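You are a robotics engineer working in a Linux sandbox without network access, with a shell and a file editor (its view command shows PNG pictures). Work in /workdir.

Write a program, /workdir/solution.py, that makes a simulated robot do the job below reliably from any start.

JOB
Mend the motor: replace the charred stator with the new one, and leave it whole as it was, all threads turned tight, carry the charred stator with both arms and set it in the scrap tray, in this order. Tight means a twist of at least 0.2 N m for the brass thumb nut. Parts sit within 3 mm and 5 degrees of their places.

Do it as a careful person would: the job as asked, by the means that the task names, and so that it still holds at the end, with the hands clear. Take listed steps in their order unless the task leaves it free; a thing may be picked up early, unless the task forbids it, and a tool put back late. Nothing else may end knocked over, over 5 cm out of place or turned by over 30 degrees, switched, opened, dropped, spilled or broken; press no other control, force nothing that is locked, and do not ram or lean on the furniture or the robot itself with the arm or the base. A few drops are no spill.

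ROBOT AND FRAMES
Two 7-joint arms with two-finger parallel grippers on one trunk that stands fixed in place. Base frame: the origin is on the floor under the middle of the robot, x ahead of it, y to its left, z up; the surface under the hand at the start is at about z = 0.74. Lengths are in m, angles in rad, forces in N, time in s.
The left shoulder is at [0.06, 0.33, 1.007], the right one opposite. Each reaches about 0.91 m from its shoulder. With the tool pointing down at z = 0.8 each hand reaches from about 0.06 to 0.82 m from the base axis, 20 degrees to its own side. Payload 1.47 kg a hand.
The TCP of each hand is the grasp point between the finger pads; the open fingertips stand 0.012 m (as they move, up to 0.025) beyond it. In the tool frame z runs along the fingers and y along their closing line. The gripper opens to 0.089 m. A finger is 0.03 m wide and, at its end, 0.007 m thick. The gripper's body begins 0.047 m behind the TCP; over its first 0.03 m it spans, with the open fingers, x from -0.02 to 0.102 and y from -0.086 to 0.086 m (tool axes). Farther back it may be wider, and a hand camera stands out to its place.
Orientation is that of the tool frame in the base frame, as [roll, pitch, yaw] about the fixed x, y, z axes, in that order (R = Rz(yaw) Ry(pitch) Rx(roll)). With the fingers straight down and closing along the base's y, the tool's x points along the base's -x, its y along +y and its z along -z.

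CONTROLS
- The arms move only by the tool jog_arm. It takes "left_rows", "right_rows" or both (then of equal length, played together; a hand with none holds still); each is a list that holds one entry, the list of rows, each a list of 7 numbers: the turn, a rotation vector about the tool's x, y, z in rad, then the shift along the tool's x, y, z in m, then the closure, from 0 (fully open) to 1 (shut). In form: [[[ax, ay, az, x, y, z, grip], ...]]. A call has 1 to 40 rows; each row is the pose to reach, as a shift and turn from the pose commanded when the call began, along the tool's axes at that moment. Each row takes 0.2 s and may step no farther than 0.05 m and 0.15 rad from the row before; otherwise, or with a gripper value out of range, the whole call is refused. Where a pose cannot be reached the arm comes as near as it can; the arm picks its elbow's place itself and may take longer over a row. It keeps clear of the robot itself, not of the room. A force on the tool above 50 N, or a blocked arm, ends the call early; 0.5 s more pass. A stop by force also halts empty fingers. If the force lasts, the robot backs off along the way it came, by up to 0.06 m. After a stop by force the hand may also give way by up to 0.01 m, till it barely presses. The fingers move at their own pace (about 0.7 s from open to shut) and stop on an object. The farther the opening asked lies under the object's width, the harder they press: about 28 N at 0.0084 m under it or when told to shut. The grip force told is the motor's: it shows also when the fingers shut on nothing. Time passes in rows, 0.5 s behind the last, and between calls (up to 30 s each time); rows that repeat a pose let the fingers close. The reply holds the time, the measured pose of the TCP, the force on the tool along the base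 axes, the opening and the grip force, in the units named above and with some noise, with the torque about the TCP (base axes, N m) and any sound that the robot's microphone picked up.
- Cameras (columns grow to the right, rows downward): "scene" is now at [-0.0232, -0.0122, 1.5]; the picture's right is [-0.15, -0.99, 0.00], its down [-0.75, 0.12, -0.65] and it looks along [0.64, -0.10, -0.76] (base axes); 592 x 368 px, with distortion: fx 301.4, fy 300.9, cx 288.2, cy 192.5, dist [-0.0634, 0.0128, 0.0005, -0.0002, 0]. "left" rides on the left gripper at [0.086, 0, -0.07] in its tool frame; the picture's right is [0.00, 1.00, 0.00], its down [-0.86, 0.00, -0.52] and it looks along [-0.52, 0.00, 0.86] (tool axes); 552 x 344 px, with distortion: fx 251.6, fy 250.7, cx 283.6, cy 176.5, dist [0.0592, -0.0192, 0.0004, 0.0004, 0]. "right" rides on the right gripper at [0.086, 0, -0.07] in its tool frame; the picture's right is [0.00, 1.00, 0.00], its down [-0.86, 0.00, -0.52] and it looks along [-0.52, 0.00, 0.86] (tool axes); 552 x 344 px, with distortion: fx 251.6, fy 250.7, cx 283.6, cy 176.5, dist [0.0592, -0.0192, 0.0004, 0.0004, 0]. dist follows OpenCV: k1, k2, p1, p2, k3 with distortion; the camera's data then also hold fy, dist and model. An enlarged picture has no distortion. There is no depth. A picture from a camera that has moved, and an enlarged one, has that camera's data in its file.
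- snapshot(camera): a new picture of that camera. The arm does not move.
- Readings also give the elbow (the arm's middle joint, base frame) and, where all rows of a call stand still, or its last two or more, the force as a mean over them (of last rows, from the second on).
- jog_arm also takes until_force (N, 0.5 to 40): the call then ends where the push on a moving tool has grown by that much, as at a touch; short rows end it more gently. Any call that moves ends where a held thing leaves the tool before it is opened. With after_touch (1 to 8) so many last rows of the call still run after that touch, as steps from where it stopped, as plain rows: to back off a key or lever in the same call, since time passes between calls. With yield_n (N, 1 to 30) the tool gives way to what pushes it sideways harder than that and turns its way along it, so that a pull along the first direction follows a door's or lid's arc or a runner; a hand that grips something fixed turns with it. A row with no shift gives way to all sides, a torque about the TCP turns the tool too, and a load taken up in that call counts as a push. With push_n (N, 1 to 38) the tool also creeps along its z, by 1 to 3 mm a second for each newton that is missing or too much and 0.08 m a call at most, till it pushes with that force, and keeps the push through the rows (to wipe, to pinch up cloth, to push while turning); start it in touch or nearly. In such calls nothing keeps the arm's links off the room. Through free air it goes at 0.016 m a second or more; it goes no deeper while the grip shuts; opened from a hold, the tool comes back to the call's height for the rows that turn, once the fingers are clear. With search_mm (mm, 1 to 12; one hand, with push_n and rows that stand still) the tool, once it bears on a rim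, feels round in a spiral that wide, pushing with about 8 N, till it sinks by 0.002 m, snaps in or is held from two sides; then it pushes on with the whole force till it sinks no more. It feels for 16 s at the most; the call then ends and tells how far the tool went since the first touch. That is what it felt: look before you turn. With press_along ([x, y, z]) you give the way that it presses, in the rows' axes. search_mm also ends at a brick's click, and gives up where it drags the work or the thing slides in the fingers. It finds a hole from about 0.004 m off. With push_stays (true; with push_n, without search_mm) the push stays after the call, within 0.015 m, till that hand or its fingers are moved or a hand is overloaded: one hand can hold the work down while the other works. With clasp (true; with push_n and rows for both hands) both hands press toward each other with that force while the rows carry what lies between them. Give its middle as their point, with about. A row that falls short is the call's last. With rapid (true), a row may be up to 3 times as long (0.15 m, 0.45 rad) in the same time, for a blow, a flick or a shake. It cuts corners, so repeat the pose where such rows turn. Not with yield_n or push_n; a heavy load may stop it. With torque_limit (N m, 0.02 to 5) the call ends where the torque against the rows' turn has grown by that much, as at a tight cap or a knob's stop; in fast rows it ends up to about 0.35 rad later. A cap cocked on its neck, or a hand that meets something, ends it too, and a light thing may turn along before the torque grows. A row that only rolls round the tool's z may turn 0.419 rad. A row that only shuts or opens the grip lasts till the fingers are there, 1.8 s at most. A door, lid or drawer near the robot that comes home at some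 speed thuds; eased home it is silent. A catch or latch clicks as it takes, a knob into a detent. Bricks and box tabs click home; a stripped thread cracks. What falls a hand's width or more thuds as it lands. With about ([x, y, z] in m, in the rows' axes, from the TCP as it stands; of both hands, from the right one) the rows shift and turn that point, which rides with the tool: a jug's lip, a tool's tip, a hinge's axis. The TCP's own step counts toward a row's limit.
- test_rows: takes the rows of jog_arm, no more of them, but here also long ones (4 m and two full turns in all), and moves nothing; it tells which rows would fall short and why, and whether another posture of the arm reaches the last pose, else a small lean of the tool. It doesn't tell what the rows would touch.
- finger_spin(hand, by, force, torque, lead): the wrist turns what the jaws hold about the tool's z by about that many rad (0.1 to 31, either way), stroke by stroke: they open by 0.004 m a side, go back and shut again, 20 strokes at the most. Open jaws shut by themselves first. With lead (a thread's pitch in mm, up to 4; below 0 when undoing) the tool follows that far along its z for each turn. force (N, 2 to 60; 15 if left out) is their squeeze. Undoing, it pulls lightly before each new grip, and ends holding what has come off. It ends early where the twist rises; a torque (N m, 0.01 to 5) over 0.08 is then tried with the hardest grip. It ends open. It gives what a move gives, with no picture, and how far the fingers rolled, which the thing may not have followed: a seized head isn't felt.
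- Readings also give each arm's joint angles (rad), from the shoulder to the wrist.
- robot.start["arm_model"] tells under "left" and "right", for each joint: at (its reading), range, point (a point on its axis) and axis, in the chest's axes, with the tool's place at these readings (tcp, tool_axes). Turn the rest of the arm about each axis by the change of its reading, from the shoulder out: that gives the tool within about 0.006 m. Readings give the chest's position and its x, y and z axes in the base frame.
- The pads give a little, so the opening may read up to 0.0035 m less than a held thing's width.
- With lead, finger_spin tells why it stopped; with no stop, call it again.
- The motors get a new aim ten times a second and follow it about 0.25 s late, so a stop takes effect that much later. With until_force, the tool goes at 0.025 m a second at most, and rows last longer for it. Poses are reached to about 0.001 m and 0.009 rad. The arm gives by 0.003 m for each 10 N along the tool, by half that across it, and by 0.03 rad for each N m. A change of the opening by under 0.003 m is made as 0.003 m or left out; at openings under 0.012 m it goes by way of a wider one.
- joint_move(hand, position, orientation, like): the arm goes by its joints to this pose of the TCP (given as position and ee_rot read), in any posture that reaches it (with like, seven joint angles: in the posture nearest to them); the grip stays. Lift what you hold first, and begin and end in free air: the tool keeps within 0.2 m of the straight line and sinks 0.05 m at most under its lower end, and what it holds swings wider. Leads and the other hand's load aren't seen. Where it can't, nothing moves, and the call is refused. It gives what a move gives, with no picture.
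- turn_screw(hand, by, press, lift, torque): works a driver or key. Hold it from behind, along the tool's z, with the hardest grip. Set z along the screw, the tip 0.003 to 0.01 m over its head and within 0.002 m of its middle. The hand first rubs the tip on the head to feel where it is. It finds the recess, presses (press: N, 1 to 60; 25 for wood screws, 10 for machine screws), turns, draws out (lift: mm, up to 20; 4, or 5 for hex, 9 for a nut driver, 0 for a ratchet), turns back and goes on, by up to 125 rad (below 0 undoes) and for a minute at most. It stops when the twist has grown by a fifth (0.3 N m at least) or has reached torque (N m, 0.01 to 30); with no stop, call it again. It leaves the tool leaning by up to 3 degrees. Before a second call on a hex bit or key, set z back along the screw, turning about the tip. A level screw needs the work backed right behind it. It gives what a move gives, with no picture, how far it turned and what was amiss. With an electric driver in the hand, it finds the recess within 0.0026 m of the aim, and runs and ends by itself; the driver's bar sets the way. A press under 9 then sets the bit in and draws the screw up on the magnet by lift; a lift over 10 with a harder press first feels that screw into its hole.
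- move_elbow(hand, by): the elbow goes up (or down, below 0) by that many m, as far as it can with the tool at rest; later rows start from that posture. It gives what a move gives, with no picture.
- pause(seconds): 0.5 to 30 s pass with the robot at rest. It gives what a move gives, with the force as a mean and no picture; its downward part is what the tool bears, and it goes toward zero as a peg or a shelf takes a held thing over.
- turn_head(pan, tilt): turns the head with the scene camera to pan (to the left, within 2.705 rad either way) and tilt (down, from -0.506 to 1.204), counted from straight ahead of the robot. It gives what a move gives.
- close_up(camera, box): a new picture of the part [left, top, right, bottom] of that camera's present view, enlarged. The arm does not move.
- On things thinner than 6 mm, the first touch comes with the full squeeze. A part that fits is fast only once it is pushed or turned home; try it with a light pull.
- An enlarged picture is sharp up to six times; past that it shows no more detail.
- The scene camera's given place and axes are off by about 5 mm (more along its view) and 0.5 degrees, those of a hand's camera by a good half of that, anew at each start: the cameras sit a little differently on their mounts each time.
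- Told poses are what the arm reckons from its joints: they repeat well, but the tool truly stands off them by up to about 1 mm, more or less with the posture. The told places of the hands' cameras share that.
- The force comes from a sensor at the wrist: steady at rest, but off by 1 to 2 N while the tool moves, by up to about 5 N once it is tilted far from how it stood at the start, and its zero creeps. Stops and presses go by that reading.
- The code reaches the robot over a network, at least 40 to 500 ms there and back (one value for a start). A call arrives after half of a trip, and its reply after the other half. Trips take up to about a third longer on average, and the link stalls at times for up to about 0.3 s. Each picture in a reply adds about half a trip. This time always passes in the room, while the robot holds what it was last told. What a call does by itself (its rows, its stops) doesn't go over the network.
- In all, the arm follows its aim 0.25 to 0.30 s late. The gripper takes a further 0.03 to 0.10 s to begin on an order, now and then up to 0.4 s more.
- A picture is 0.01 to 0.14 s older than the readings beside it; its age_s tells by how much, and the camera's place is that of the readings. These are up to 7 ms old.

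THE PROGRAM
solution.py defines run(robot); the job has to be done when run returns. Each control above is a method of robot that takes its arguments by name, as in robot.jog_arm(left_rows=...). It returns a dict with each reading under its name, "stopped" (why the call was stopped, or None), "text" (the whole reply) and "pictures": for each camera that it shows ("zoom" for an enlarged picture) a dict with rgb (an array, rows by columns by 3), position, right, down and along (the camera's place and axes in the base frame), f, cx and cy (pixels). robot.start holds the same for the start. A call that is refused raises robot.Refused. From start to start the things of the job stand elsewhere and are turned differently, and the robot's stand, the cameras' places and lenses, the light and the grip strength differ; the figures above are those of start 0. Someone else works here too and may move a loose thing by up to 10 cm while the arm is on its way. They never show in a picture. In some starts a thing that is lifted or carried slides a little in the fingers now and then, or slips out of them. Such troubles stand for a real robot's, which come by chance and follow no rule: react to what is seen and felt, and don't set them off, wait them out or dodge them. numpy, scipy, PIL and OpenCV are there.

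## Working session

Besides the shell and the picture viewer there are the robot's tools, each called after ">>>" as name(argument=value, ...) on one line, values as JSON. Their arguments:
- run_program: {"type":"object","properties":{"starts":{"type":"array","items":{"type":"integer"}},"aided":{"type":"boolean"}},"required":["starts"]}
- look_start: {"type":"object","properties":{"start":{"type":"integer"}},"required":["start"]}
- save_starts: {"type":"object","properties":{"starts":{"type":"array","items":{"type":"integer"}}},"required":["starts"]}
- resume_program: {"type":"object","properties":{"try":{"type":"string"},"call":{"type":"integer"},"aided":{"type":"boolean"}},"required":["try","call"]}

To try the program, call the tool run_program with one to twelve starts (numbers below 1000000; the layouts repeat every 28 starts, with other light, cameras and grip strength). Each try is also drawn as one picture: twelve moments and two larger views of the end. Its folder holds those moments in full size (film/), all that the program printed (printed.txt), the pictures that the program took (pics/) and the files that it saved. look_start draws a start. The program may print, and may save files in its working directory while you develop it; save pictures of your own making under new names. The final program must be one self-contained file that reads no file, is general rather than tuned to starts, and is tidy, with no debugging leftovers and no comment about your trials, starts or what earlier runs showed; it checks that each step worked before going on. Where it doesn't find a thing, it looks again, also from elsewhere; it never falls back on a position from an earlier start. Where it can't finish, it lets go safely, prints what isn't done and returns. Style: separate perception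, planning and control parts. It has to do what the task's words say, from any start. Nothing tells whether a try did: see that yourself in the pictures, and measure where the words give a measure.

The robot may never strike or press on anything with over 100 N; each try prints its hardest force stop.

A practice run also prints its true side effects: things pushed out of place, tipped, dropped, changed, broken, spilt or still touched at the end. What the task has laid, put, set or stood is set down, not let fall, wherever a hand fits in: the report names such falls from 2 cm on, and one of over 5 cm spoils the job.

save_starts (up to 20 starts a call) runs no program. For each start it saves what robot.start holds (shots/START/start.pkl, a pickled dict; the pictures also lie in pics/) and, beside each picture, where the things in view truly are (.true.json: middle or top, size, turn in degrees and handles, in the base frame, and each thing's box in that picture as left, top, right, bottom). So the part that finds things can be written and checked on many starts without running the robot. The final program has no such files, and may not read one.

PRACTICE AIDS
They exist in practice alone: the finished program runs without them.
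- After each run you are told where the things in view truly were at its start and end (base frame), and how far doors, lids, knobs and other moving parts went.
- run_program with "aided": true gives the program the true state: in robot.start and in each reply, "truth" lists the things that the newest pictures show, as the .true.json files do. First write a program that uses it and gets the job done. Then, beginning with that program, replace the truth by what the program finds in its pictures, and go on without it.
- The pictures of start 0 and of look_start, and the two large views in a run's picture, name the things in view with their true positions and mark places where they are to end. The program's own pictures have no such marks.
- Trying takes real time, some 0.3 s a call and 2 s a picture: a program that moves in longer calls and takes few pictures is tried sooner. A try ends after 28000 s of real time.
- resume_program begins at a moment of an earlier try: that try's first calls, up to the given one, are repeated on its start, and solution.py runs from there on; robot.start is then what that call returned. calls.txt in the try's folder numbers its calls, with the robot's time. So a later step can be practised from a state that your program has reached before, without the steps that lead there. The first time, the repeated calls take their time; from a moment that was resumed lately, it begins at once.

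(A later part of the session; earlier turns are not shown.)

```bash
cd /workdir && cat src/40_job.py | head -330
```

```text
# ------------------------------------------------------------------------------------------------
# The job
# ------------------------------------------------------------------------------------------------

TRIES = 8


class Job:
    """The steps of the job. Each looks for its things anew, does its work and checks the outcome."""

    def __init__(self, robot):
        self.rig, self.bench, self.hold, self.held = Rig(robot), None, None, None
        self.tray_shift, self.block, self.failed_picks, self.doubts = np.zeros(3), None, [], []

    def steps(self):
        return ([("find the things", self.survey), ("make room", self.make_room)]
                + [(f"take off nut {k + 1}", lambda k=k: self.take_off_nut(k)) for k in range(3)]
                + [("take off the cover", self.take_off_cover), ("take off the bearing", self.take_off_bearing),
                   ("take out the charred stator", self.take_out_stator), ("fit the new stator", self.fit_stator),
                   ("fit the bearing", self.fit_bearing), ("fit the cover", self.fit_cover)]
                + [(f"fit and tighten nut {k + 1}", lambda k=k: self.fit_nut(k)) for k in range(3)]
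                + [("set the charred stator in the tray", self.scrap), ("put things back", self.put_back)])

    def attempt(self, step):
        """Run a step. After a mishap, clear the hands, see what has moved and begin again."""
        for count in range(TRIES):
            try:
                self.look_round(thoroughly=count > 0)
                return step()
            except (Mishap, self.rig.robot.Refused) as mishap:
                if count == TRIES - 1:
                    raise
                print(f"Trying again, as {mishap}.")
                self.give_back()

    def look_round(self, thoroughly):
        """See to it that the waiting stator is on its spot, and find the loose parts anew."""
        bench = self.bench
        if bench is None:
            return
        if "charred" in bench.stators and bench.tray.distance(bench.stators["charred"]) > 0:
            self.take_out_stator()
        for name in list(bench.parked) * thoroughly:
            self.find_part(self.rig.handiest(bench.parked[name]), name)

    # Looking

    def stereo(self, arm, rings, guess, span, rival=None):
        """The thing's place from two enlarged views from above, or None."""
        rays, target = [], guess
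        for aside in (-0.04, 0.04):
            arm.travel(look_pose(arm.hand, target, aside=aside), OPEN)
            view = arm.view(guess, span + max(ring[0] for ring in rings) + 0.003)
            guess = find_rings(view, rings, guess, span, rival=rival)
            if guess is None:
                return None
            rays.append((view.position, guess))
        place = at_height(np.mean([point for _, point in rays], 0), crossing(rays)[2] - arm.height_error)
        return place if abs(place[2] - target[2]) < 0.025 else None

    def wide_views(self, arm, guess):
        """Views of all round the guess, each from another side, for as long as they are asked for."""
        for rise, aside in ((0.04, 0.0), (0.06, 0.07), (0.06, -0.07), (0.1, 0.0)):
            arm.travel(look_pose(arm.hand, guess, rise, aside), OPEN)
            yield arm.view()

    def find(self, hand, rings, guess, rough=None, others=(), near=True):
        """The thing's place. If it is not near the guess, wider views search for its rough shape."""
        arm = self.rig.use(hand)
        place = self.stereo(arm, rings, guess, 0.014) if near else None
        if place is not None:
            return place
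        for view in self.wide_views(arm, guess):
            seen = find_rings(view, rough or rings, guess, SEARCH, others)
            place = None if seen is None else self.stereo(arm, rings, seen, 0.014)
            if place is not None:
                return place
        raise Mishap("a part is nowhere to be seen")

    def find_motor(self, hand, empty=False):
        """The top of the motor's shaft, or of its rim if it is empty."""
        bench = self.bench
        rings, rough, z = (HOUSING, HOUSING, RIM_Z) if empty else (SHAFT_END, MOTOR, SHAFT_Z)
        place = self.find(hand, rings, at_height(bench.motor, z), rough)
        if apart(place, bench.motor) > 0.006:
            arm = self.rig.arms[hand]
            arm.travel(look_pose(hand, place))
            nuts = bench.off.isdisjoint(range(3))
            bench.yaw += wrap(find_triad(arm.view(), NUT if nuts else STUD, at_height(place, NUT_Z if nuts else STUD_Z))
                              - bench.yaw, THIRD)
        bench.motor = at_height(place, SHAFT_Z)
        return place

    def find_on_circle(self, hand, rings, index, z, slack=0.004):
        """The top of a nut or stud of the motor."""
        for _ in range(3):
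            guess = triad(self.bench.motor, self.bench.yaw, z)[index]
            place = self.stereo(self.rig.use(hand), rings, guess, 0.007)
            if place is not None and -0.004 < place[2] - z < slack:
                return at_height(place, z)
            self.find_motor(hand)
        raise Trouble("a stud is not where it should be")

    def find_stator(self, name, near=True):
        bench, guess = self.bench, self.bench.stators[name]
        others = [top for other, top in bench.stators.items() if other != name] + [bench.motor]
        place = self.find(self.rig.handiest(guess), SHAFT_END, guess, STATOR, others, near)
        bench.stators[name] = at_height(place, bench.stator_z(place))
        return bench.stators[name]

    def find_cover(self):
        """The cover's hub. If it fell, it may lie on the motor."""
        bench = self.bench
        try:
            bench.cover = self.find("left", COVER, bench.cover, others=[bench.motor])
        except Mishap:
            bench.cover = self.find("left", COVER, at_height(bench.motor, HUB_Z + 0.01))
        return bench.cover

    def find_part(self, hand, name):
        """A loose nut or the bearing. One that fell or was moved may lie on the motor, and a nut may
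        stand on its head or lie on its side."""
        arm, bench = self.rig.use(hand), self.bench
        guess, height = bench.parked[name], height_of(name)
        kinds = [(BEARING, None, UP)] if name == "bearing" else [(NUT, UPTURNED_NUT, UP), (UPTURNED_NUT, NUT, -UP)]
        others = [top for other, top in bench.parked.items() if other != name]
        others += [top for top in bench.studs() if top[2] > STUD_Z] + [bench.motor] * (name != "bearing")

        def standing(seen, rings, rival, axis):
            top = None if seen is None else self.stereo(arm, rings, seen, 0.014, rival)
            if top is not None and all(apart(top, other) > 0.015 for other in others):
                foot, ground = top - height * UP, bench.ground(top)
                if -0.007 < foot[2] - ground < (0.007 if ground == TABLE_Z else 0.016):
                    return Part(at_height(foot, ground) if foot[2] < ground + 0.004 else foot, axis)

        def lying(seen):
            if seen is not None and abs(bench.ground(seen.foot) - seen.foot[2]) < 0.012:
                foot = at_height(seen.foot, bench.ground(seen.foot))
                arm.travel(look_pose(hand, foot))
                return find_lying_nut(arm.view(foot + HEAD_RADIUS * UP, 0.04), foot, 0.012)

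        def looks():
            yield standing(at_height(guess, bench.ground(guess) + height), *kinds[0])
            for middle in search_places(guess, bench.motor):
                arm.travel(look_pose(hand, middle, 0.04), OPEN)
                view = arm.view()
                for z in (TABLE_Z, bench.ground(bench.motor) - 0.003):
                    for kind in kinds:
                        yield standing(find_rings(view, kind[0], at_height(middle, z + height), SEARCH, others), *kind)
                    if name != "bearing":
                        yield lying(find_lying_nut(view, at_height(middle, z), SEARCH, others))

        part = next(filter(None, looks()), None)
        if part is None:
            raise Mishap("a loose part is nowhere to be seen")
        bench.parked[name] = part.foot + height * UP
        return part

    def find_tray(self):
        arm, guess = self.rig.use("left"), self.bench.tray
        for aside in (0.0, 0.0, 0.06, -0.06, 0.0):
            arm.travel(look_pose("left", guess.middle, 0.06, aside), OPEN)
            tray = find_tray(arm.view(), guess, 0.125, 0.5)
            if tray is not None and apart(tray.middle, guess.middle) < 0.02:
                self.bench.tray = tray
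                return tray
            guess = tray or guess
        raise Trouble("the tray is nowhere to be seen")

    # Handling

    def take(self, grip, top, heading, name=None):
        """Take hold of a thing. A part that is off the motor is named, to be sought if it falls."""
        if len(grip) == 1:
            self.rig.use(grip[0].hand)
        self.hold, self.held = Hold(self.rig, grip, top, heading), name
        self.hold.take()
        self.bench.parked.pop(name, None)
        return self.hold

    def came_off(self, name):
        self.held = name
        self.bench.off.add(name)

    def went_on(self):
        self.bench.off.remove(self.held)
        self.bench.stators.pop(self.held, None)
        self.held = None

    def carry(self, top, heading, grip=()):
        self.hold.carry(top, heading, grip, self.bench.posts() if self.held in SMALL_PARTS else None)

    def release(self):
        hold, self.hold = self.hold, None
        if hold.taken and self.held is not None:
            self.bench.note_loose(self.held, hold.top)
        hold.release()

    def let_down(self):
        """Lower what is held onto whatever lies under it, and let go."""
        for _ in range(3):
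            with suppress(Slip, Short):
                if self.hold.taken and any(self.hold.grips):
                    self.hold.lower(self.hold.top[2] - 0.22, 3.0, 0.0025)
                break
        self.release()

    def give_back(self):
        """Clear the hands: a small part goes on the table, a large one back where it came from."""
        hold = self.hold
        if hold is None:
            return
        grip, top, heading = hold.origin
        with suppress(Slip, Short):
            if hold.taken and all(hold.grips) and hold.peak_z > top[2] + 0.01:
                if self.held in SMALL_PARTS:
                    return self.park(*hold.pinches.values())
                if apart(hold.top, top) > 0.005:
                    self.carry(at_height(top, hold.peak_z), heading, grip)
        if self.hold is not None:
            self.let_down()

    def pinch_for(self, name):
        """The pinch that carries a nut or the bearing from the motor and back."""
        if name != "bearing":
            return replace(plan_strokes(self.bench.studs()[name])[0], depth=CARRY_DEPTH)
        pinch = replace(BEARING_PINCH, hand=nearer_hand(self.bench.motor))
        return leaning(pinch, [at_height(self.bench.motor, BEARING_OFF_Z)])

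    def park(self, pinch, axis=UP):
        """Set the small part that is held on a free spot of the table, with the hand in this pinch."""
        spot, heading = self.bench.plan_park(pinch, axis, self.hold.heading, self.pinch_for(self.held))
        top = pinch.low_over(spot)
        self.carry(top + 0.035 * UP, heading, (pinch,))
        self.hold.set_down(top[2], 0.04)
        self.release()

    def pick_up(self, name, pick, place):
        """Take a loose part, keeping a note of the ways that fail."""
        self.failed_picks.append(pick)
        self.take((pick.pinch,), place, pick.heading, name)
        self.failed_picks.clear()

    def ready(self, name):
        """Find a loose part, and see to it that it stands upright where its pinch can take it."""
        bench, pinch = self.bench, self.pinch_for(name)
        for count in range(7):
            part = self.find_part(pinch.hand, name)
            if part.upright and len(self.failed_picks) < 2 and (count > 3 or bench.is_handy(bench.parked[name], pinch)):
                return
            pick = plan_pick(name, part, bench.posts(bench.parked[name]), self.failed_picks)
            self.pick_up(name, pick, part.foot)
            self.park(pick.after, pick.axis)
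        raise Trouble("a loose part does not stay upright")

    def fetch(self, name):
        """Take a loose part in the pinch that fits it on the motor."""
        self.ready(name)
        pinch, top = self.pinch_for(name), self.bench.parked[name]
        self.pick_up(name, Pick(pinch, free_heading(pinch, [top], self.bench.posts(top))[0], pinch, UP), top)
        return self.hold

    def seat(self, rings, z):
        """Push the held part the last way home and let go. If it stopped short of its seat it may
        only have slid in the fingers, so then its height is looked at."""
        hold = self.hold
        with suppress(Slip):
            hold.feed(z + 0.0075, spiral(0.0008, 1), 4.0)
        home = False
        with suppress(Slip):
            home = hold.lower(z - 0.004, 4.0) and hold.top[2] < z + 0.003 and all(hold.grips)
        self.release()
        if not home and self.find(hold.hand, rings, at_height(hold.top, z))[2] > z + 0.0035:
            raise Trouble("it does not go home")

    def stand_stator(self, name):
        """The top of a stator that is out of the motor. One that was pushed may lean on its rim, and
        is stood up by its shaft."""
        bench = self.bench
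        for _ in range(4):
            before, top = bench.stators[name], self.find_stator(name)
            if apart(before, top) < 0.008 or top[2] > SCRAP_Z:
                return top
            arm = self.rig.use(nearer_hand(top))
            arm.travel(look_pose(arm.hand, top), OPEN)
            lean = find_lean(arm.view(), top)
            if lean is None:
                return top
            pinch, heading, goal = plan_standing(arm.hand, top, lean, bench.posts(top))
            self.take((pinch,), top, heading).move(goal, step=0.002)
            self.release()
            bench.stators[name] = goal
        raise Trouble("the stator does not stand upright")

    def move_stator(self, name, top, goal, height):
        """Lift a stator with both hands and bring it over the goal at this height."""
        grip, first, last = plan_carry(top, goal, height, self.bench.posts(top, goal))
        hold = self.take(grip, top, first)
        hold.lift(height, STATOR_WEIGHT)
        self.came_off(name)
        hold.carry(at_height(goal, height), last)
        return hold

    def slide_tray(self, shift, order, slack):
        """Slide the tray by its near wall and by its left wall, each square to that wall."""
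        goal = self.bench.tray.middle + shift
        for axis in 2 * order:
            tray = self.bench.tray
            way = (goal - tray.middle) @ tray.axes[axis] * tray.axes[axis]
            if np.linalg.norm(way) > slack:
                wall = at_height(tray.middle + (TRAY_HALF - TRAY_WALL / 2) * tray.axes[axis] * (2 * axis - 1), TRAY_RIM_Z)
                heading = tray.yaw + (1 - axis) * np.pi / 2
                pinch = leaning(WALL_PINCH, [wall, wall + way], [heading])
                self.take((pinch,), wall, heading).move(wall + way, step=0.004)
                self.release()
                self.tray_shift = self.tray_shift + self.find_tray().middle - tray.middle
        if apart(self.bench.tray.middle, goal) > 2 * slack:
            raise Trouble("the tray does not slide to its place")

    # The steps

    def survey(self):
        """Find the things with the head's camera, then true the hands' cameras on the motor."""
        self.rig.withdraw(*SIDE)
        for pan, tilt in ((-0.08, 0.86), (0.15, 0.8), (-0.3, 0.8), (0.0, 1.0)):
            self.rig.reply = self.rig.robot.turn_head(pan=pan, tilt=tilt)
            survey = Survey(View(self.rig.picture("scene")))
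            motor, tray = survey.motor(), survey.tray()
```

```bash
cd /workdir && cat src/40_job.py | tail -n +331
```

```text
            stator = None if motor is None or tray is None else survey.stator([motor, tray.middle])
            if stator is not None:
                break
        else:
            raise Trouble("the motor, the new stator and the tray are not all to be seen")
        self.bench = Bench(at_height(motor, SHAFT_Z), at_height(stator, STAND_Z + BLOCK_LIFT), tray, survey.front_edge(motor))
        self.true_camera("right", near=False)
        self.find_stator("new", near=False)
        self.true_camera("left")
        self.find_tray()

    def true_camera(self, hand, near=True):
        arm, bench = self.rig.use(hand), self.bench
        for rolls in ((0.0, 1.4, 0.7, -0.7, -1.4), (0.3, 1.0, 1.7, -0.4, -1.1, -1.8)):
            shaft = self.find(hand, SHAFT_END, bench.motor, MOTOR, near=near)
            arm.travel(look_pose(hand, shaft))
            yaw = find_triad(arm.view(), NUT, at_height(shaft, NUT_Z))
            pictures = []
            for roll in rolls:
                arm.travel(calibration_pose(hand, shaft, roll))
                pictures.append(self.rig.picture(hand))
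            fit = fit_mount(pictures, at_height(shaft, SHAFT_Z), yaw)
            if fit is not None:
                arm.mount, bench.motor, bench.yaw = fit
                bench.front = bench.motor[0] - bench.depth
                arm.height_error = self.find(hand, SHAFT_END, bench.motor, MOTOR)[2] - SHAFT_Z
                return
        raise Trouble("the motor's nuts are not all to be seen")

    def make_room(self):
        """Bring the tray in reach of both hands, and keep spots free for the two stators."""
        legs, self.bench.kept["charred"] = self.bench.plan_tray()
        self.slide_tray(legs @ self.bench.tray.axes, (0, 1), 0.006)
        self.bench.kept["new"] = self.bench.plan_stage()

    def take_off_nut(self, index):
        if index not in self.bench.off:
            self.unscrew(index)
            self.park(self.pinch_for(index))
        self.ready(index)

    def unscrew(self, index):
        pinch, first, last = plan_strokes(self.bench.studs()[index])
        hold = self.take((pinch,), self.find_on_circle(pinch.hand, NUT, index, NUT_Z, 0.01), first)
        for turned in np.arange(last - first, 2 * THREAD_TURN, last - first):
            hold.stroke(last, NUT_Z + LEAD * min(turned, THREAD_TURN))
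            if turned > THREAD_TURN - 2 and hold.comes_free():
                break
            hold.regrip(replace(pinch, depth=CARRY_DEPTH) if turned > THREAD_TURN - 7 else pinch, first, hold.top[2])
        else:
            raise Trouble("the nut does not come off")
        self.bench.note_stud(hold.top)
        self.came_off(index)
        hold.move(at_height(hold.top, STUD_Z + NUT_HEIGHT + 0.008), step=0.003)

    def cover_pinch(self):
        return leaning(COVER_PINCH, [at_height(p, COVER_OFF_Z) for p in (self.bench.motor, self.bench.tray.middle)])

    def take_off_cover(self):
        """See to it that the cover lies flat in the tray, which is empty as yet; gives its hub."""
        bench = self.bench
        for _ in range(4):
            off = "cover" in bench.off
            hub = self.find_cover() if off else None
            if off and bench.tray.distance(hub) == 0 and hub[2] < COVER_REST_Z + 0.005:
                return at_height(hub, COVER_REST_Z)
            rest = at_height(self.find_tray().middle, COVER_REST_Z)
            hub = hub if off else at_height(self.find_motor("left"), HUB_Z)
            hold = self.take((self.cover_pinch(),), hub, bearing("left", hub))
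            hold.lift(COVER_OFF_Z, 0.0 if off else COVER_WEIGHT)
            self.came_off("cover")
            self.carry(rest + 0.055 * UP, bearing("left", rest))
            hold.set_down(rest[2])
            self.release()
        raise Trouble("the cover does not lie flat")

    def take_off_bearing(self):
        pinch = self.pinch_for("bearing")
        if "bearing" not in self.bench.off:
            top = at_height(self.find_motor(pinch.hand), BEARING_Z)
            self.take((pinch,), top, bearing(pinch.hand, top)).lift(BEARING_OFF_Z)
            self.came_off("bearing")
            self.park(pinch)
        self.ready("bearing")

    def take_out_stator(self):
        bench, spot = self.bench, self.bench.kept["charred"]
        if "charred" in bench.off:
            top = self.stand_stator("charred")
        else:
            for name in list(bench.parked):
                self.ready(name)
            top = at_height(self.find_motor("right"), SHAFT_Z)
        if apart(top, spot) > 0.012 and bench.tray.distance(top) > 0:
            self.move_stator("charred", top, spot, OVER_MOTOR_Z).set_down(STAND_Z)
            self.release()

    def stage_stator(self):
        """The new stator's place. One hand cannot lift it, so where the left one does not reach it,
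        the right one first draws it nearer, block and all."""
        for _ in range(4):
            top = self.stand_stator("new")
            spot, on_block = self.bench.plan_stage(), top[2] > STAND_Z
            if on_block:
                self.bench.kept["new"] = spot
            if spot is top:
                return top
            if not on_block:
                break
            ahead = bearing("right", top)
            heading = ahead + wrap(direction(top, spot) + np.pi / 2 - ahead, np.pi)
            hold = self.take((leaning(SHAFT_PINCH, [top, spot], [heading]),), top, heading)
            self.block = top if self.block is None else self.block
            hold.move(hold.top + 0.005 * UP, step=0.002)
            hold.move(spot + 0.005 * UP + 0.004 * unit(direction(top, spot)), step=0.004)
            hold.move(spot, step=0.002)
            self.release()
            self.bench.stators["new"] = spot
        raise Trouble("the new stator cannot be brought in reach of both hands")

    def fit_stator(self):
        bench = self.bench
        if "new" in bench.off:
            seat = at_height(self.find_motor("right", empty=True), SHAFT_Z)
            hold = self.move_stator("new", self.stage_stator(), seat, OVER_MOTOR_Z)
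            hold.feed(SHAFT_Z + 0.026, spiral(0.002, 2), 3.0)
            hold.feed(SHAFT_Z + 0.016, spiral(0.0012, 3), 3.0)
            self.went_on()
            self.seat(SHAFT_END, SHAFT_Z)

    def fit_bearing(self):
        if "bearing" in self.bench.off:
            hand = self.pinch_for("bearing").hand
            shaft = self.find_motor(hand)
            hold = self.fetch("bearing")
            self.carry(at_height(shaft, BEARING_OFF_Z), bearing(hand, shaft))
            hold.feed(SHAFT_Z + BEARING_HEIGHT, spiral(0.0009, 3), 2.0)
            self.went_on()
            self.seat(BEARING, BEARING_Z)

    def turn_of_cover(self, view, hub):
        """By how much the held cover has to turn to bring its holes over the studs."""
        flange, yaw = hub + (FLANGE_Z - HUB_Z) * UP, self.bench.yaw
        yaw += wrap(find_triad(view, HOLE, flange) - yaw, THIRD)
        yaw = triad_yaw(flange, yaw, [find_rings(view, HOLE, hole, 0.003) for hole in triad(flange, yaw, flange[2])])
        if yaw is None or abs(yaw - self.bench.yaw) > 0.3:
            raise Slip("the cover's holes are not where they should be")
        return self.bench.yaw - yaw

    def fit_cover(self):
        arm, bench = self.rig.use("left"), self.bench
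        if "cover" not in bench.off:
            return
        shaft = self.find_motor("left")
        arm.travel(look_pose("left", shaft))
        studs = [find_rings(arm.view(stud, 0.012), STUD, stud, 0.005) for stud in triad(shaft, bench.yaw, STUD_Z)]
        yaw = triad_yaw(shaft, bench.yaw, studs)
        bench.yaw = bench.yaw if yaw is None else yaw

        hub = self.take_off_cover()
        turn = bench.yaw - find_triad(arm.view(), HOLE, hub + (FLANGE_Z - HUB_Z) * UP)
        ahead, there = bearing("left", shaft), bearing("left", hub)
        hold = self.take((self.cover_pinch(),), hub, there + wrap(ahead - turn - there, THIRD), "cover")
        hold.lift(TRAY_RIM_Z + COVER_HEIGHT + 0.01, COVER_WEIGHT)
        self.carry(at_height(shaft, COVER_OFF_Z), ahead)

        view = arm.view()
        hub = find_rings(view, COVER, hold.top + hold.error, 0.008)
        if hub is None:
            raise Slip("the cover does not sit in the hand as it should")
        slack = hub - hold.top - hold.error
        hold.move(at_height(shaft - slack, COVER_OFF_Z), hold.heading + self.turn_of_cover(view, hub))
        hold.feed(SHAFT_Z + HUB_Z - BEARING_Z, spiral(0.0013, 2))
        middle, gate = hold.top, HUB_Z + STUD_Z - RIM_Z
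        for shift in spiral(0.0008, 1) + spiral(0.0012, 1)[1:]:
            hold.move(at_height(middle + shift, hold.top[2]))
            if not (hold.creep(gate + 0.002) or hold.lower(gate - 0.005)) or hold.top[2] < gate - 0.004:
                break
            hold.move(at_height(hold.top, max(hold.top[2], gate) + 0.008), step=0.003)
            hold.move(heading=hold.heading + self.turn_of_cover(arm.view(), hold.top + hold.error + slack))
        else:
            raise Slip("the cover does not go over the studs")
        bench.cover = None
        self.went_on()
        self.seat(COVER, HUB_Z)

    def start_nut(self, index, heading):
        """Bring a loose nut onto its stud, down to where the thread begins."""
        stud = self.find_on_circle(self.pinch_for(index).hand, STUD, index, STUD_Z)
        hold = self.fetch(index)
        self.carry(at_height(stud, NUT_OFF_Z), heading)
        hold.gauge(STUD_Z + NUT_HEIGHT)
        hold.feed(STUD_Z + NUT_HEIGHT, spiral(0.0011, 3), 2.0)
        hold.lower(NUT_Z + 0.003)
        self.went_on()

    def fit_nut(self, index):
        pinch, last, first = plan_strokes(self.bench.studs()[index])
        middle = (first + last) / 2
        if index in self.bench.off:
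            self.start_nut(index, middle)
        else:
            self.take((pinch,), self.find_on_circle(pinch.hand, NUT, index, NUT_Z, 0.01), middle)
        hold, turned, caught = self.hold, 0.0, False
        hold.regrip(pinch, min(first, middle + 0.85), NUT_LOOSE_Z)
        hold.stroke(max(last, middle - 0.85), NUT_LOOSE_Z - 0.0015)
        for _ in range(int(2.5 * THREAD_TURN / (first - last))):
            hold.regrip(pinch, first, NUT_Z + LEAD * max(THREAD_TURN - turned, 0))
            turned += first - last
            hold.stroke(last, NUT_Z + LEAD * max(THREAD_TURN - turned, 0))
            if not caught and turned > 8:
                caught = not hold.comes_free()
                if not caught:
                    hold.lower(NUT_Z + 0.003, 4.0)
                    turned = 0.0
            if turned > THREAD_TURN + 1:
                break
        twist = 0.0
        for _ in range(6):
            for _ in range(2):
                hold.regrip(pinch, min(first, middle + 0.85), NUT_Z)
                hold.stroke(max(last, middle - 0.85), NUT_Z, rapid=True)
            hold.regrip(pinch, middle + 0.5, NUT_Z)
            twist = max(twist, hold.twist(middle - 0.5))
            if twist > 1.2 * TIGHT:
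                break
        self.bench.note_stud(hold.top)
        self.release()
        if twist < TIGHT:
            self.doubts.append(f"nut {index + 1} took a twist of no more than {twist:.2f} N m")

    def scrap(self):
        bench = self.bench
        for _ in range(3):
            tray, top = self.find_tray(), self.stand_stator("charred")
            if square_size(top - tray.middle, tray.yaw) < TRAY_HALF - STATOR_RADIUS + 0.008:
                return
            legs, _ = bench.plan_tray()
            self.slide_tray(legs @ tray.axes, (0, 1), 0.006)
            self.move_stator("charred", top, scrap_place(bench.tray), OVER_TRAY_Z).set_down(SCRAP_Z)
            self.release()
        raise Trouble("the charred stator is not in the tray")

    def put_back(self):
        """Slide the tray and the block back to where they stood, and clear the hands."""
        if np.linalg.norm(self.tray_shift) > FREE_SHIFT:
            self.slide_tray(-self.tray_shift, (1, 0), 0.018)
        if self.block is not None:
            self.slide_block(at_height(self.bench.kept["new"], BLOCK_Z), at_height(self.block, BLOCK_Z))
        self.rig.withdraw(*SIDE)

    def slide_block(self, block, home):
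        """The block is too wide to grip: two parted fingertips rest on it and draw it along."""
        for _ in range(4):
            if apart(block, home) < FREE_SHIFT:
                return
            block = at_height(self.find("right", BLOCK, block), BLOCK_Z)
            heading, _ = free_heading(BLOCK_PINCH, [block, home], self.bench.posts(block))
            self.hold, self.held = Hold(self.rig, (BLOCK_PINCH,), block, heading), None
            self.hold.drag(home)
            self.release()
            block = self.find("right", BLOCK, home)
        if apart(block, home) > 1.5 * FREE_SHIFT:
            raise Trouble("the block does not slide back")

    def let_go(self):
        """Set down what is held on whatever lies under it, and clear the hands."""
        if self.hold is not None:
            self.let_down()
        self.rig.withdraw(*SIDE)


def run(robot):
    job = Job(robot)
    steps = job.steps()
    for index, (name, step) in enumerate(steps):
        try:
            job.attempt(step)
        except (Trouble, robot.Refused) as trouble:
            print(f"Could not {name}: {trouble}.")
            print("Not done: " + ", ".join(name for name, _ in steps[index:]) + ".")
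            try:
                job.let_go()
            except (Trouble, robot.Refused) as trouble:
                print(f"Could not clear the hands: {trouble}.")
            return
    if job.doubts:
        print("Not done as it should be: " + "; ".join(job.doubts) + ".")
    else:
        print("The motor is mended and the charred stator is in the scrap tray.")
```

```bash
cd /workdir && cat src/10_see.py
```

```text
# ------------------------------------------------------------------------------------------------
# Perception
# ------------------------------------------------------------------------------------------------

# Tones (log brightness, redness, yellowness) less those of the table's wood, and their spreads.
MAROON = (-0.43, 0.34, -0.165), (0.35, 0.14, 0.10)
ZINC = (-0.22, -0.19, -0.25), (0.30, 0.08, 0.08)
WINDINGS = (-0.90, 0.00, -0.15), (0.50, 0.30, 0.25)
WOOD = (0.0, 0.0, 0.0), (0.35, 0.08, 0.08)

# Round things as level circles: radius, height above the thing's top, and whether the picture
# turns brighter (1), darker (-1) or either (0) outward across the circle.
SHAFT_END = ((0.0045, 0.0, 1), (0.0075, 0.0, 0))
NUT = ((0.0030, 0.0, 1), (HEAD_RADIUS, 0.0, 0))
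UPTURNED_NUT = ((0.0033, 0.0, 1), (STEM_RADIUS, 0.0, 0), (HEAD_RADIUS, HEAD_HEIGHT - NUT_HEIGHT, 0))
STUD = ((0.0020, 0.0, 0), (0.0030, -0.001, 0))
HOLE = ((0.0040, 0.0, 0),)
BEARING = ((0.0083, 0.0, 1), (0.0168, 0.0, 0))
COVER = ((0.0085, 0.0, 0), (0.0225, -0.0035, 0), (MOTOR_RADIUS, FLANGE_Z - HUB_Z, 0))
HOUSING = ((0.078, -0.001, 0), (0.085, 0.0, 0), (0.0945, 0.0, 0), (MOTOR_RADIUS, 0.0, 0))
STATOR = SHAFT_END + ((STATOR_RADIUS, -0.08, 0),)
MOTOR = SHAFT_END + ((MOTOR_RADIUS, FLANGE_Z - SHAFT_Z, 0),)
BLOCK = ((0.0100, 0.0, 1), (0.0432, 0.0, 0))
LEAST_SCORE = 0.45


class View:
    """A picture with its camera; mount corrects the told place (3) and axes (3) of the camera."""

    def __init__(self, picture, mount=np.zeros(6)):
        self.picture = picture
        told = np.array([picture["right"], picture["down"], picture["along"]], float).T
        self.position = np.array(picture["position"], float) + told @ mount[:3]
        self.axes = told @ Rotation.from_rotvec(mount[3:]).as_matrix()

    def project(self, points):
        local = (np.asarray(points) - self.position) @ self.axes
        depth = np.maximum(local[..., 2], 1e-3)
        x, y = np.clip(local[..., 0] / depth, -1.6, 1.6), np.clip(local[..., 1] / depth, -1.6, 1.6)
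        k1, k2, p1, p2, k3 = self.picture.get("dist", (0, 0, 0, 0, 0))
        r2 = x * x + y * y
        k = 1 + r2 * (k1 + r2 * (k2 + r2 * k3))
        u = x * k + 2 * p1 * x * y + p2 * (r2 + 2 * x * x)
        v = y * k + p1 * (r2 + 2 * y * y) + 2 * p2 * x * y
        f = self.picture["f"]
        return np.stack([f * u + self.picture["cx"],
                         self.picture.get("fy", f) * v + self.picture["cy"]], -1)

    def shows(self, points, margin=2):
        pixels = self.project(points)
        size = np.array(self.picture["rgb"].shape[1::-1])
        return np.all((pixels >= margin) & (pixels <= size - 1 - margin), -1)

    def colours(self, points):
        """The colours at a two-dimensional array of points."""
        pixels = self.project(points).astype(np.float32)
        rgb = np.asarray(self.picture["rgb"], np.float32)
        return np.maximum(cv2.remap(rgb, pixels, None, cv2.INTER_CUBIC, None, cv2.BORDER_REPLICATE), 0)

    def tones(self, points):
        logs = np.log(self.colours(points) + 4)
        return np.stack([logs.mean(-1), logs[..., 0] - logs[..., 1], logs[..., 1] - logs[..., 2]], -1)

    def cast(self, point, z):
        """The point of this height that the given one hides, or is hidden by."""
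        return self.position + (point - self.position) * (z - self.position[2]) / (point[2] - self.position[2])

    def pixel_size(self, point):
        return float((point - self.position) @ self.axes[:, 2]) / self.picture["f"]


def level_grid(centre, half, step):
    """A square of level points round the centre; its first index runs along x."""
    ticks = np.arange(-int(half / step), int(half / step) + 1) * step
    return centre + np.stack(np.broadcast_arrays(ticks[:, None], ticks[None, :], 0.0), -1)


def mean_under(image, kernel):
    kernel = np.asarray(kernel, np.float32)
    return cv2.filter2D(image.astype(np.float32), -1, kernel / np.abs(kernel).sum(),
                        borderType=cv2.BORDER_CONSTANT)


def likeness(tones, wood, kind):
    return np.exp(-0.5 * (((tones - wood - kind[0]) / kind[1]) ** 2).sum(-1))


def peak(score):
    return np.unravel_index(np.argmax(score), score.shape)


def square_size(offsets, yaw):
    """Half the side of the square of this yaw on which each offset lies."""
    return np.maximum(np.abs(offsets @ unit(yaw)), np.abs(offsets @ unit(yaw + np.pi / 2)))


class Survey:
    """The table as the head sees it, good to a few centimetres."""

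    STEP = 0.004

    def __init__(self, view):
        self.view = view
        self.grid = level_grid(np.array([0.65, -0.05, TABLE_Z]), 0.8, self.STEP)
        self.shown = view.shows(self.grid) & (np.abs(self.grid[..., 0] - 0.68) < 0.36)
        self.tones = view.tones(self.grid)
        tones = self.tones[self.shown & (np.abs(self.grid[..., 1]) < 0.5)]
        tones = tones[tones[:, 2] > np.median(tones[:, 2])]
        self.wood = np.median(tones[tones[:, 0] > np.median(tones[:, 0])], 0)
        self.bare = likeness(self.tones, self.wood, WOOD) * self.shown
        self.around = level_grid(np.zeros(3), 0.2, self.STEP)

    def _layer(self, z, kind):
        return likeness(self.view.tones(self.grid + (z - TABLE_Z) * UP), self.wood, kind) * self.shown

    def _disc(self, z, kind, radius, allowed=True):
        """The best disc of this kind that has bare wood before and beside it."""
        distance = np.linalg.norm(self.around, axis=-1)
        before = (np.abs(distance - radius - 0.03) < 0.015) & (self.around[..., 0] < 0)
        score = (mean_under(self._layer(z, kind), distance < radius)
                 * np.sqrt(np.maximum(mean_under(self.bare, before), 0)) * allowed)
        best = peak(score)
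        return self.grid[best].copy() if score[best] > 0.25 else None

    def motor(self):
        return self._disc(0.80, MAROON, MOTOR_RADIUS)

    def stator(self, others):
        """The stator that stands free, apart from the other things."""
        allowed = np.all([apart(self.grid, other) > 0.14 for other in others], 0)
        return self._disc(0.79, WINDINGS, STATOR_RADIUS, allowed)

    def tray(self):
        zinc = self._layer(0.76, ZINC)
        found = []
        for yaw in np.radians(np.arange(-45, 45, 5)):
            size = square_size(self.around, yaw)
            corners = (size < TRAY_HALF) & (np.linalg.norm(self.around, axis=-1) > TRAY_HALF)
            score = (mean_under(zinc, size < TRAY_HALF) * mean_under(zinc, corners)
                     * mean_under(self.bare, np.abs(size - TRAY_HALF - 0.02) < 0.01))
            found.append((score.max(), yaw, self.grid[peak(score)].copy()))
        score, yaw, middle = max(found, key=lambda f: f[0])
        return Tray(middle, yaw) if score > 0.05 else None

    def front_edge(self, motor):
        """How far the table reaches from the motor's middle toward the robot."""
        reach = np.arange(MOTOR_RADIUS + 0.04, 0.4, 0.002)
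        across = np.linspace(-0.3, 0.3, 61)
        points = motor + np.stack(np.broadcast_arrays(-reach[:, None], across[None, :], 0.0), -1)
        brightness = np.percentile(self.view.tones(points)[..., 0], 70, axis=1)
        darker = np.flatnonzero(brightness < np.maximum.accumulate(brightness) - 0.16)
        return reach[darker[0] if len(darker) else -1]


def ring_scores(view, rings, grid, step):
    """For each point of a level grid, how well the rings round it lie on edges (up to 1)."""
    middle = grid[len(grid) // 2, len(grid) // 2]
    faint = 0.02 * step / view.pixel_size(middle)
    total = 0.0
    for radius, rise, sign in rings:
        pad = int(radius / step) + 3
        plane = level_grid(middle + rise * UP, (len(grid) // 2 + pad + 0.5) * step, step)
        tones = cv2.GaussianBlur(view.tones(plane), (0, 0), 0.8) * view.shows(plane)[..., None]
        gx, gy = np.gradient(tones, axis=(0, 1)) * cv2.erode(view.shows(plane).astype(np.uint8), None)[..., None]
        offsets = level_grid(np.zeros(3), (pad + 0.5) * step, step)
        band = np.maximum(1 - np.abs(np.linalg.norm(offsets, axis=-1) - radius) / step, 0)
        angle = np.arctan2(offsets[..., 1], offsets[..., 0])
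        if sign:
            size = sign * np.sqrt(gx[..., 0] ** 2 + gy[..., 0] ** 2 + 4 * faint ** 2)
            parts = (gx[..., 0] / size, np.cos(angle)), (gy[..., 0] / size, np.sin(angle))
        else:
            size = (gx ** 2 + gy ** 2).sum(-1) + faint ** 2
            parts = (((gx ** 2 - gy ** 2).sum(-1) / size, np.cos(2 * angle)),
                     (2 * (gx * gy).sum(-1) / size, np.sin(2 * angle)))
        for field, wave in parts:
            total = total + mean_under(field, band * wave)[pad:-pad, pad:-pad] * np.abs(band * wave).sum() / band.sum()
    return total / len(rings)


def edge_offsets(view, points, normals, sign, width):
    """How far along each normal the nearest strong edge lies, and how strong it is."""
    ticks = np.linspace(-width, width, 25)
    samples = points[:, None] + ticks[None, :, None] * normals[:, None]
    slope = np.gradient(cv2.GaussianBlur(view.colours(samples), (7, 1), 1.5), axis=1)
    strength = np.maximum(sign * slope.mean(-1), 0) if sign else np.linalg.norm(slope, axis=-1) / 1.7
    best = np.argmax(strength * np.exp(-(ticks / width) ** 2), 1)
    top = strength[np.arange(len(points)), best]
    near = np.maximum(strength - 0.6 * top[:, None], 0) * (np.abs(np.arange(25) - best[:, None]) <= 5) + 1e-9
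    return near @ ticks / near.sum(1), top / (top + 1.5) * view.shows(points, 4)


def robust_solve(matrix, values, weights, priors, scale):
    """Least squares that drops outliers; priors are the spreads of the unknowns about zero."""
    trust = weights
    for _ in range(6):
        normal = matrix.T @ (matrix * trust[:, None]) + np.diag((scale / np.asarray(priors)) ** 2)
        solution = np.linalg.solve(normal, matrix.T @ (values * trust))
        trust = weights / (1 + ((values - matrix @ solution) / scale) ** 2) ** 2
    return solution


def fit_rings(view, rings, centre, z_spread=1e-5):
    """Move the centre till the rings lie on the picture's edges to a fraction of a pixel."""
    centre = np.array(centre, float)
    for _ in range(3):
        pixel, rows, values, weights = view.pixel_size(centre), [], [], []
        for index, (radius, rise, sign) in enumerate(rings):
            count = int(np.clip(2 * np.pi * radius / pixel, 36, 240))
            normals = np.array([unit(a) for a in np.arange(count) * 2 * np.pi / count])
            points = centre + rise * UP + radius * normals
            width = min(max(3 * pixel, 0.05 * min(radius, 0.012)), 0.7 * radius)
            offsets, strength = edge_offsets(view, points, normals, sign, width)
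            rays = points - view.position
            rows.append(np.c_[normals[:, :2], -(rays * normals).sum(1) / rays[:, 2],
                              np.tile(np.eye(len(rings))[index], (count, 1))])
            values.append(offsets)
            weights.append(strength)
        centre += robust_solve(np.vstack(rows), np.concatenate(values), np.concatenate(weights),
                               [0.01, 0.01, z_spread] + [0.0002] * len(rings), 0.5 * pixel)[:3]
    return centre


def find_rings(view, rings, guess, span, others=(), rival=None):
    """The place of a round thing within span of the guess and apart from the others, or None.
    It is None too if the rival's rings fit better."""
    if not view.shows(guess, -150):
        return None
    radii = [ring[0] for ring in rings]
    step = max(0.7 * view.pixel_size(guess), min(max(radii) / 30, 0.0004), min(radii) / 60)
    grid = level_grid(guess, span, step)
    scores = ring_scores(view, rings, grid, step)
    for other in others:
        scores[apart(grid, view.cast(other, guess[2])) < 0.02] = 0
    best, least = peak(scores), max(LEAST_SCORE, ring_scores(view, rival, grid, step).max() if rival else 0)
    return fit_rings(view, rings, grid[best]) if scores[best] > least else None


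def find_triad(view, rings, centre):
    """The yaw of three round things on the stud circle about the centre."""
    step = 0.7 * view.pixel_size(centre)
    grid = level_grid(centre, STUD_CIRCLE + 0.004, step)
    slack = np.ones((2 * int(0.0012 / step) + 1,) * 2)
    scores = cv2.dilate(ring_scores(view, rings, grid, step).astype(np.float32), slack)
    yaws = np.arange(-THIRD / 2, THIRD / 2, 0.002)
    angles = yaws[:, None] + THIRD * np.arange(3)
    cells = np.rint(STUD_CIRCLE / step * np.array([np.cos(angles), np.sin(angles)])).astype(int)
    total = scores[tuple(cells + len(grid) // 2)].sum(1)
    return yaws[np.argmax(np.convolve(np.tile(total, 3), np.ones(9), "same")[len(yaws):-len(yaws)])]


def triad_yaw(centre, guess, points):
    """The yaw that the points found on the stud circle give, or None if there are none."""
    errors = [wrap(direction(centre, point) - guess, THIRD) for point in points
              if point is not None and abs(apart(point, centre) - STUD_CIRCLE) < 0.0025]
    return guess + np.median(errors) if errors else None


def find_lying_nut(view, guess, span, others=()):
    """A nut that lies on its side on the level of the guess, by the T of its brass outline, or None."""
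    step, z = max(view.pixel_size(guess), 0.0004), guess[2] + HEAD_RADIUS
    grid = level_grid(at_height(guess, z), span + 0.025, step)
    around = level_grid(np.zeros(3), 0.025, step)
    tones, shown = view.tones(grid), view.shows(grid)
    hue = tones[..., 2] - tones[..., 1]
    brass = np.clip((hue - np.median(hue[shown]) - 0.03) / 0.12, 0, 1) * shown
    allowed = np.all([apart(grid, guess) < span] + [apart(grid, view.cast(other, z)) > 0.022 for other in others], 0)

    def match(inside):
        beside = cv2.dilate(inside.astype(np.uint8), np.ones((2 * int(0.004 / step) + 1,) * 2)) > inside
        score = (mean_under(brass, inside) - mean_under(brass, beside)) * allowed
        return score.max(), grid[peak(score)]

    found = []
    for yaw in np.arange(0, 2 * np.pi, 0.06):
        along, across = around @ unit(yaw), np.abs(around @ unit(yaw + np.pi / 2))
        radius = np.where(along > NUT_HEIGHT / 2 - HEAD_HEIGHT, HEAD_RADIUS, STEM_RADIUS)
        found.append((*match((np.abs(along) < NUT_HEIGHT / 2) & (across < radius)), yaw))
    score, middle, yaw = max(found, key=lambda f: f[0])
    as_disc, _ = match(np.linalg.norm(around, axis=-1) < HEAD_RADIUS)
    return Part(at_height(middle, guess[2]), unit(yaw)) if score > max(as_disc, 0.35) else None


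def find_lean(view, top):
    """The bearing toward which the stator with this top leans, or None if it stands upright."""
    grid = level_grid(top, 0.04, 0.002)
    middle = grid[peak(ring_scores(view, STATOR[-1:], grid, 0.002))]
    return direction(middle, top) if apart(middle, top) > 0.012 else None


def find_tray(view, guess, span, turn):
    """The tray by the line between its grey rim and the warm wood round it, or None."""
    step, middle = 0.003, at_height(guess.middle, TRAY_RIM_Z)
    grid, around = level_grid(middle, span + 0.18, step), level_grid(np.zeros(3), 0.18, step)
    warmth, shown = view.tones(grid)[..., 1:].sum(-1), view.shows(grid)
    warmth = np.clip(warmth, *np.percentile(warmth[shown], [10, 70]))
    warmth = (warmth - (warmth.min() + warmth.max()) / 2) * shown
    found = []
    for yaw in guess.yaw + np.arange(-turn, turn, 0.03):
        beyond = square_size(around, yaw) - TRAY_HALF
        score = mean_under(warmth, np.sign(beyond) * (np.abs(beyond) < 0.012)) * (apart(grid, middle) < span)
        found.append((score.max(), yaw, grid[peak(score)]))
    score, yaw, middle = max(found, key=lambda f: f[0])
    if score < 0.06:
        return None
    for width in (0.007, 0.005, 0.004):
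        normals = np.repeat([unit(yaw + k * np.pi / 2) for k in range(4)], 40, 0)
        along = np.tile(np.linspace(-0.085, 0.085, 40), 4)
        points = middle + TRAY_HALF * normals + along[:, None] * np.cross(UP, normals)
        offsets, strength = edge_offsets(view, points, normals, 0, width)
        *shift, twist, _ = robust_solve(np.c_[normals[:, :2], -along, np.ones(len(along))], offsets,
                                        strength, [0.01, 0.01, 0.1, 0.003], 0.0015)
        middle, yaw = middle + [*shift, 0], yaw + twist
    return Tray(at_height(middle, TABLE_Z), wrap(yaw, np.pi / 2))


def crossing(rays):
    """The point nearest to rays, each given by two points."""
    matrix, values = np.zeros((3, 3)), np.zeros(3)
    for origin, through in rays:
        way = (through - origin) / np.linalg.norm(through - origin)
        across = np.eye(3) - np.outer(way, way)
        matrix, values = matrix + across, values + across @ origin
    return np.linalg.solve(matrix, values)


def fit_mount(pictures, shaft, yaw):
    """How a hand camera sits on its mount, from pictures of the shut motor at several rolls.

    Gives the mount, the motor's middle and its yaw, or None if too few marks were seen.
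    """
    def marks(centre, turn, play=np.zeros(3)):
        return [at_height(centre + play, SHAFT_Z)] + triad(centre, turn, NUT_Z)

    seen = []
    for picture in pictures:
        view = View(picture)
        for index, mark in enumerate(marks(shaft, yaw)):
            found = find_rings(view, NUT if index else SHAFT_END, mark, 0.012)
            if found is not None:
                seen.append((picture, index, view.project(found)))

    def misses(x):
        points = marks(shaft + [*x[6:8], 0], yaw + x[8], np.r_[x[9:], 0])
        pixels = [View(picture, x[:6]).project(points[index]) - pixel for picture, index, pixel in seen]
        return np.r_[x / ([0.003] * 3 + [0.006] * 3 + [0.05, 0.05, 0.5, 0.0003, 0.0003]), np.ravel(pixels) / 0.3]

    rough = least_squares(misses, np.zeros(11), x_scale=0.001, loss="soft_l1")
    fit = least_squares(misses, rough.x, x_scale=0.001, loss="cauchy", f_scale=2.0)
    if np.sum(np.linalg.norm(fit.fun[11:].reshape(-1, 2), axis=1) < 2.5) < 8:
        return None
    return fit.x[:6], shaft + [*fit.x[6:8], 0], yaw + fit.x[8]
```

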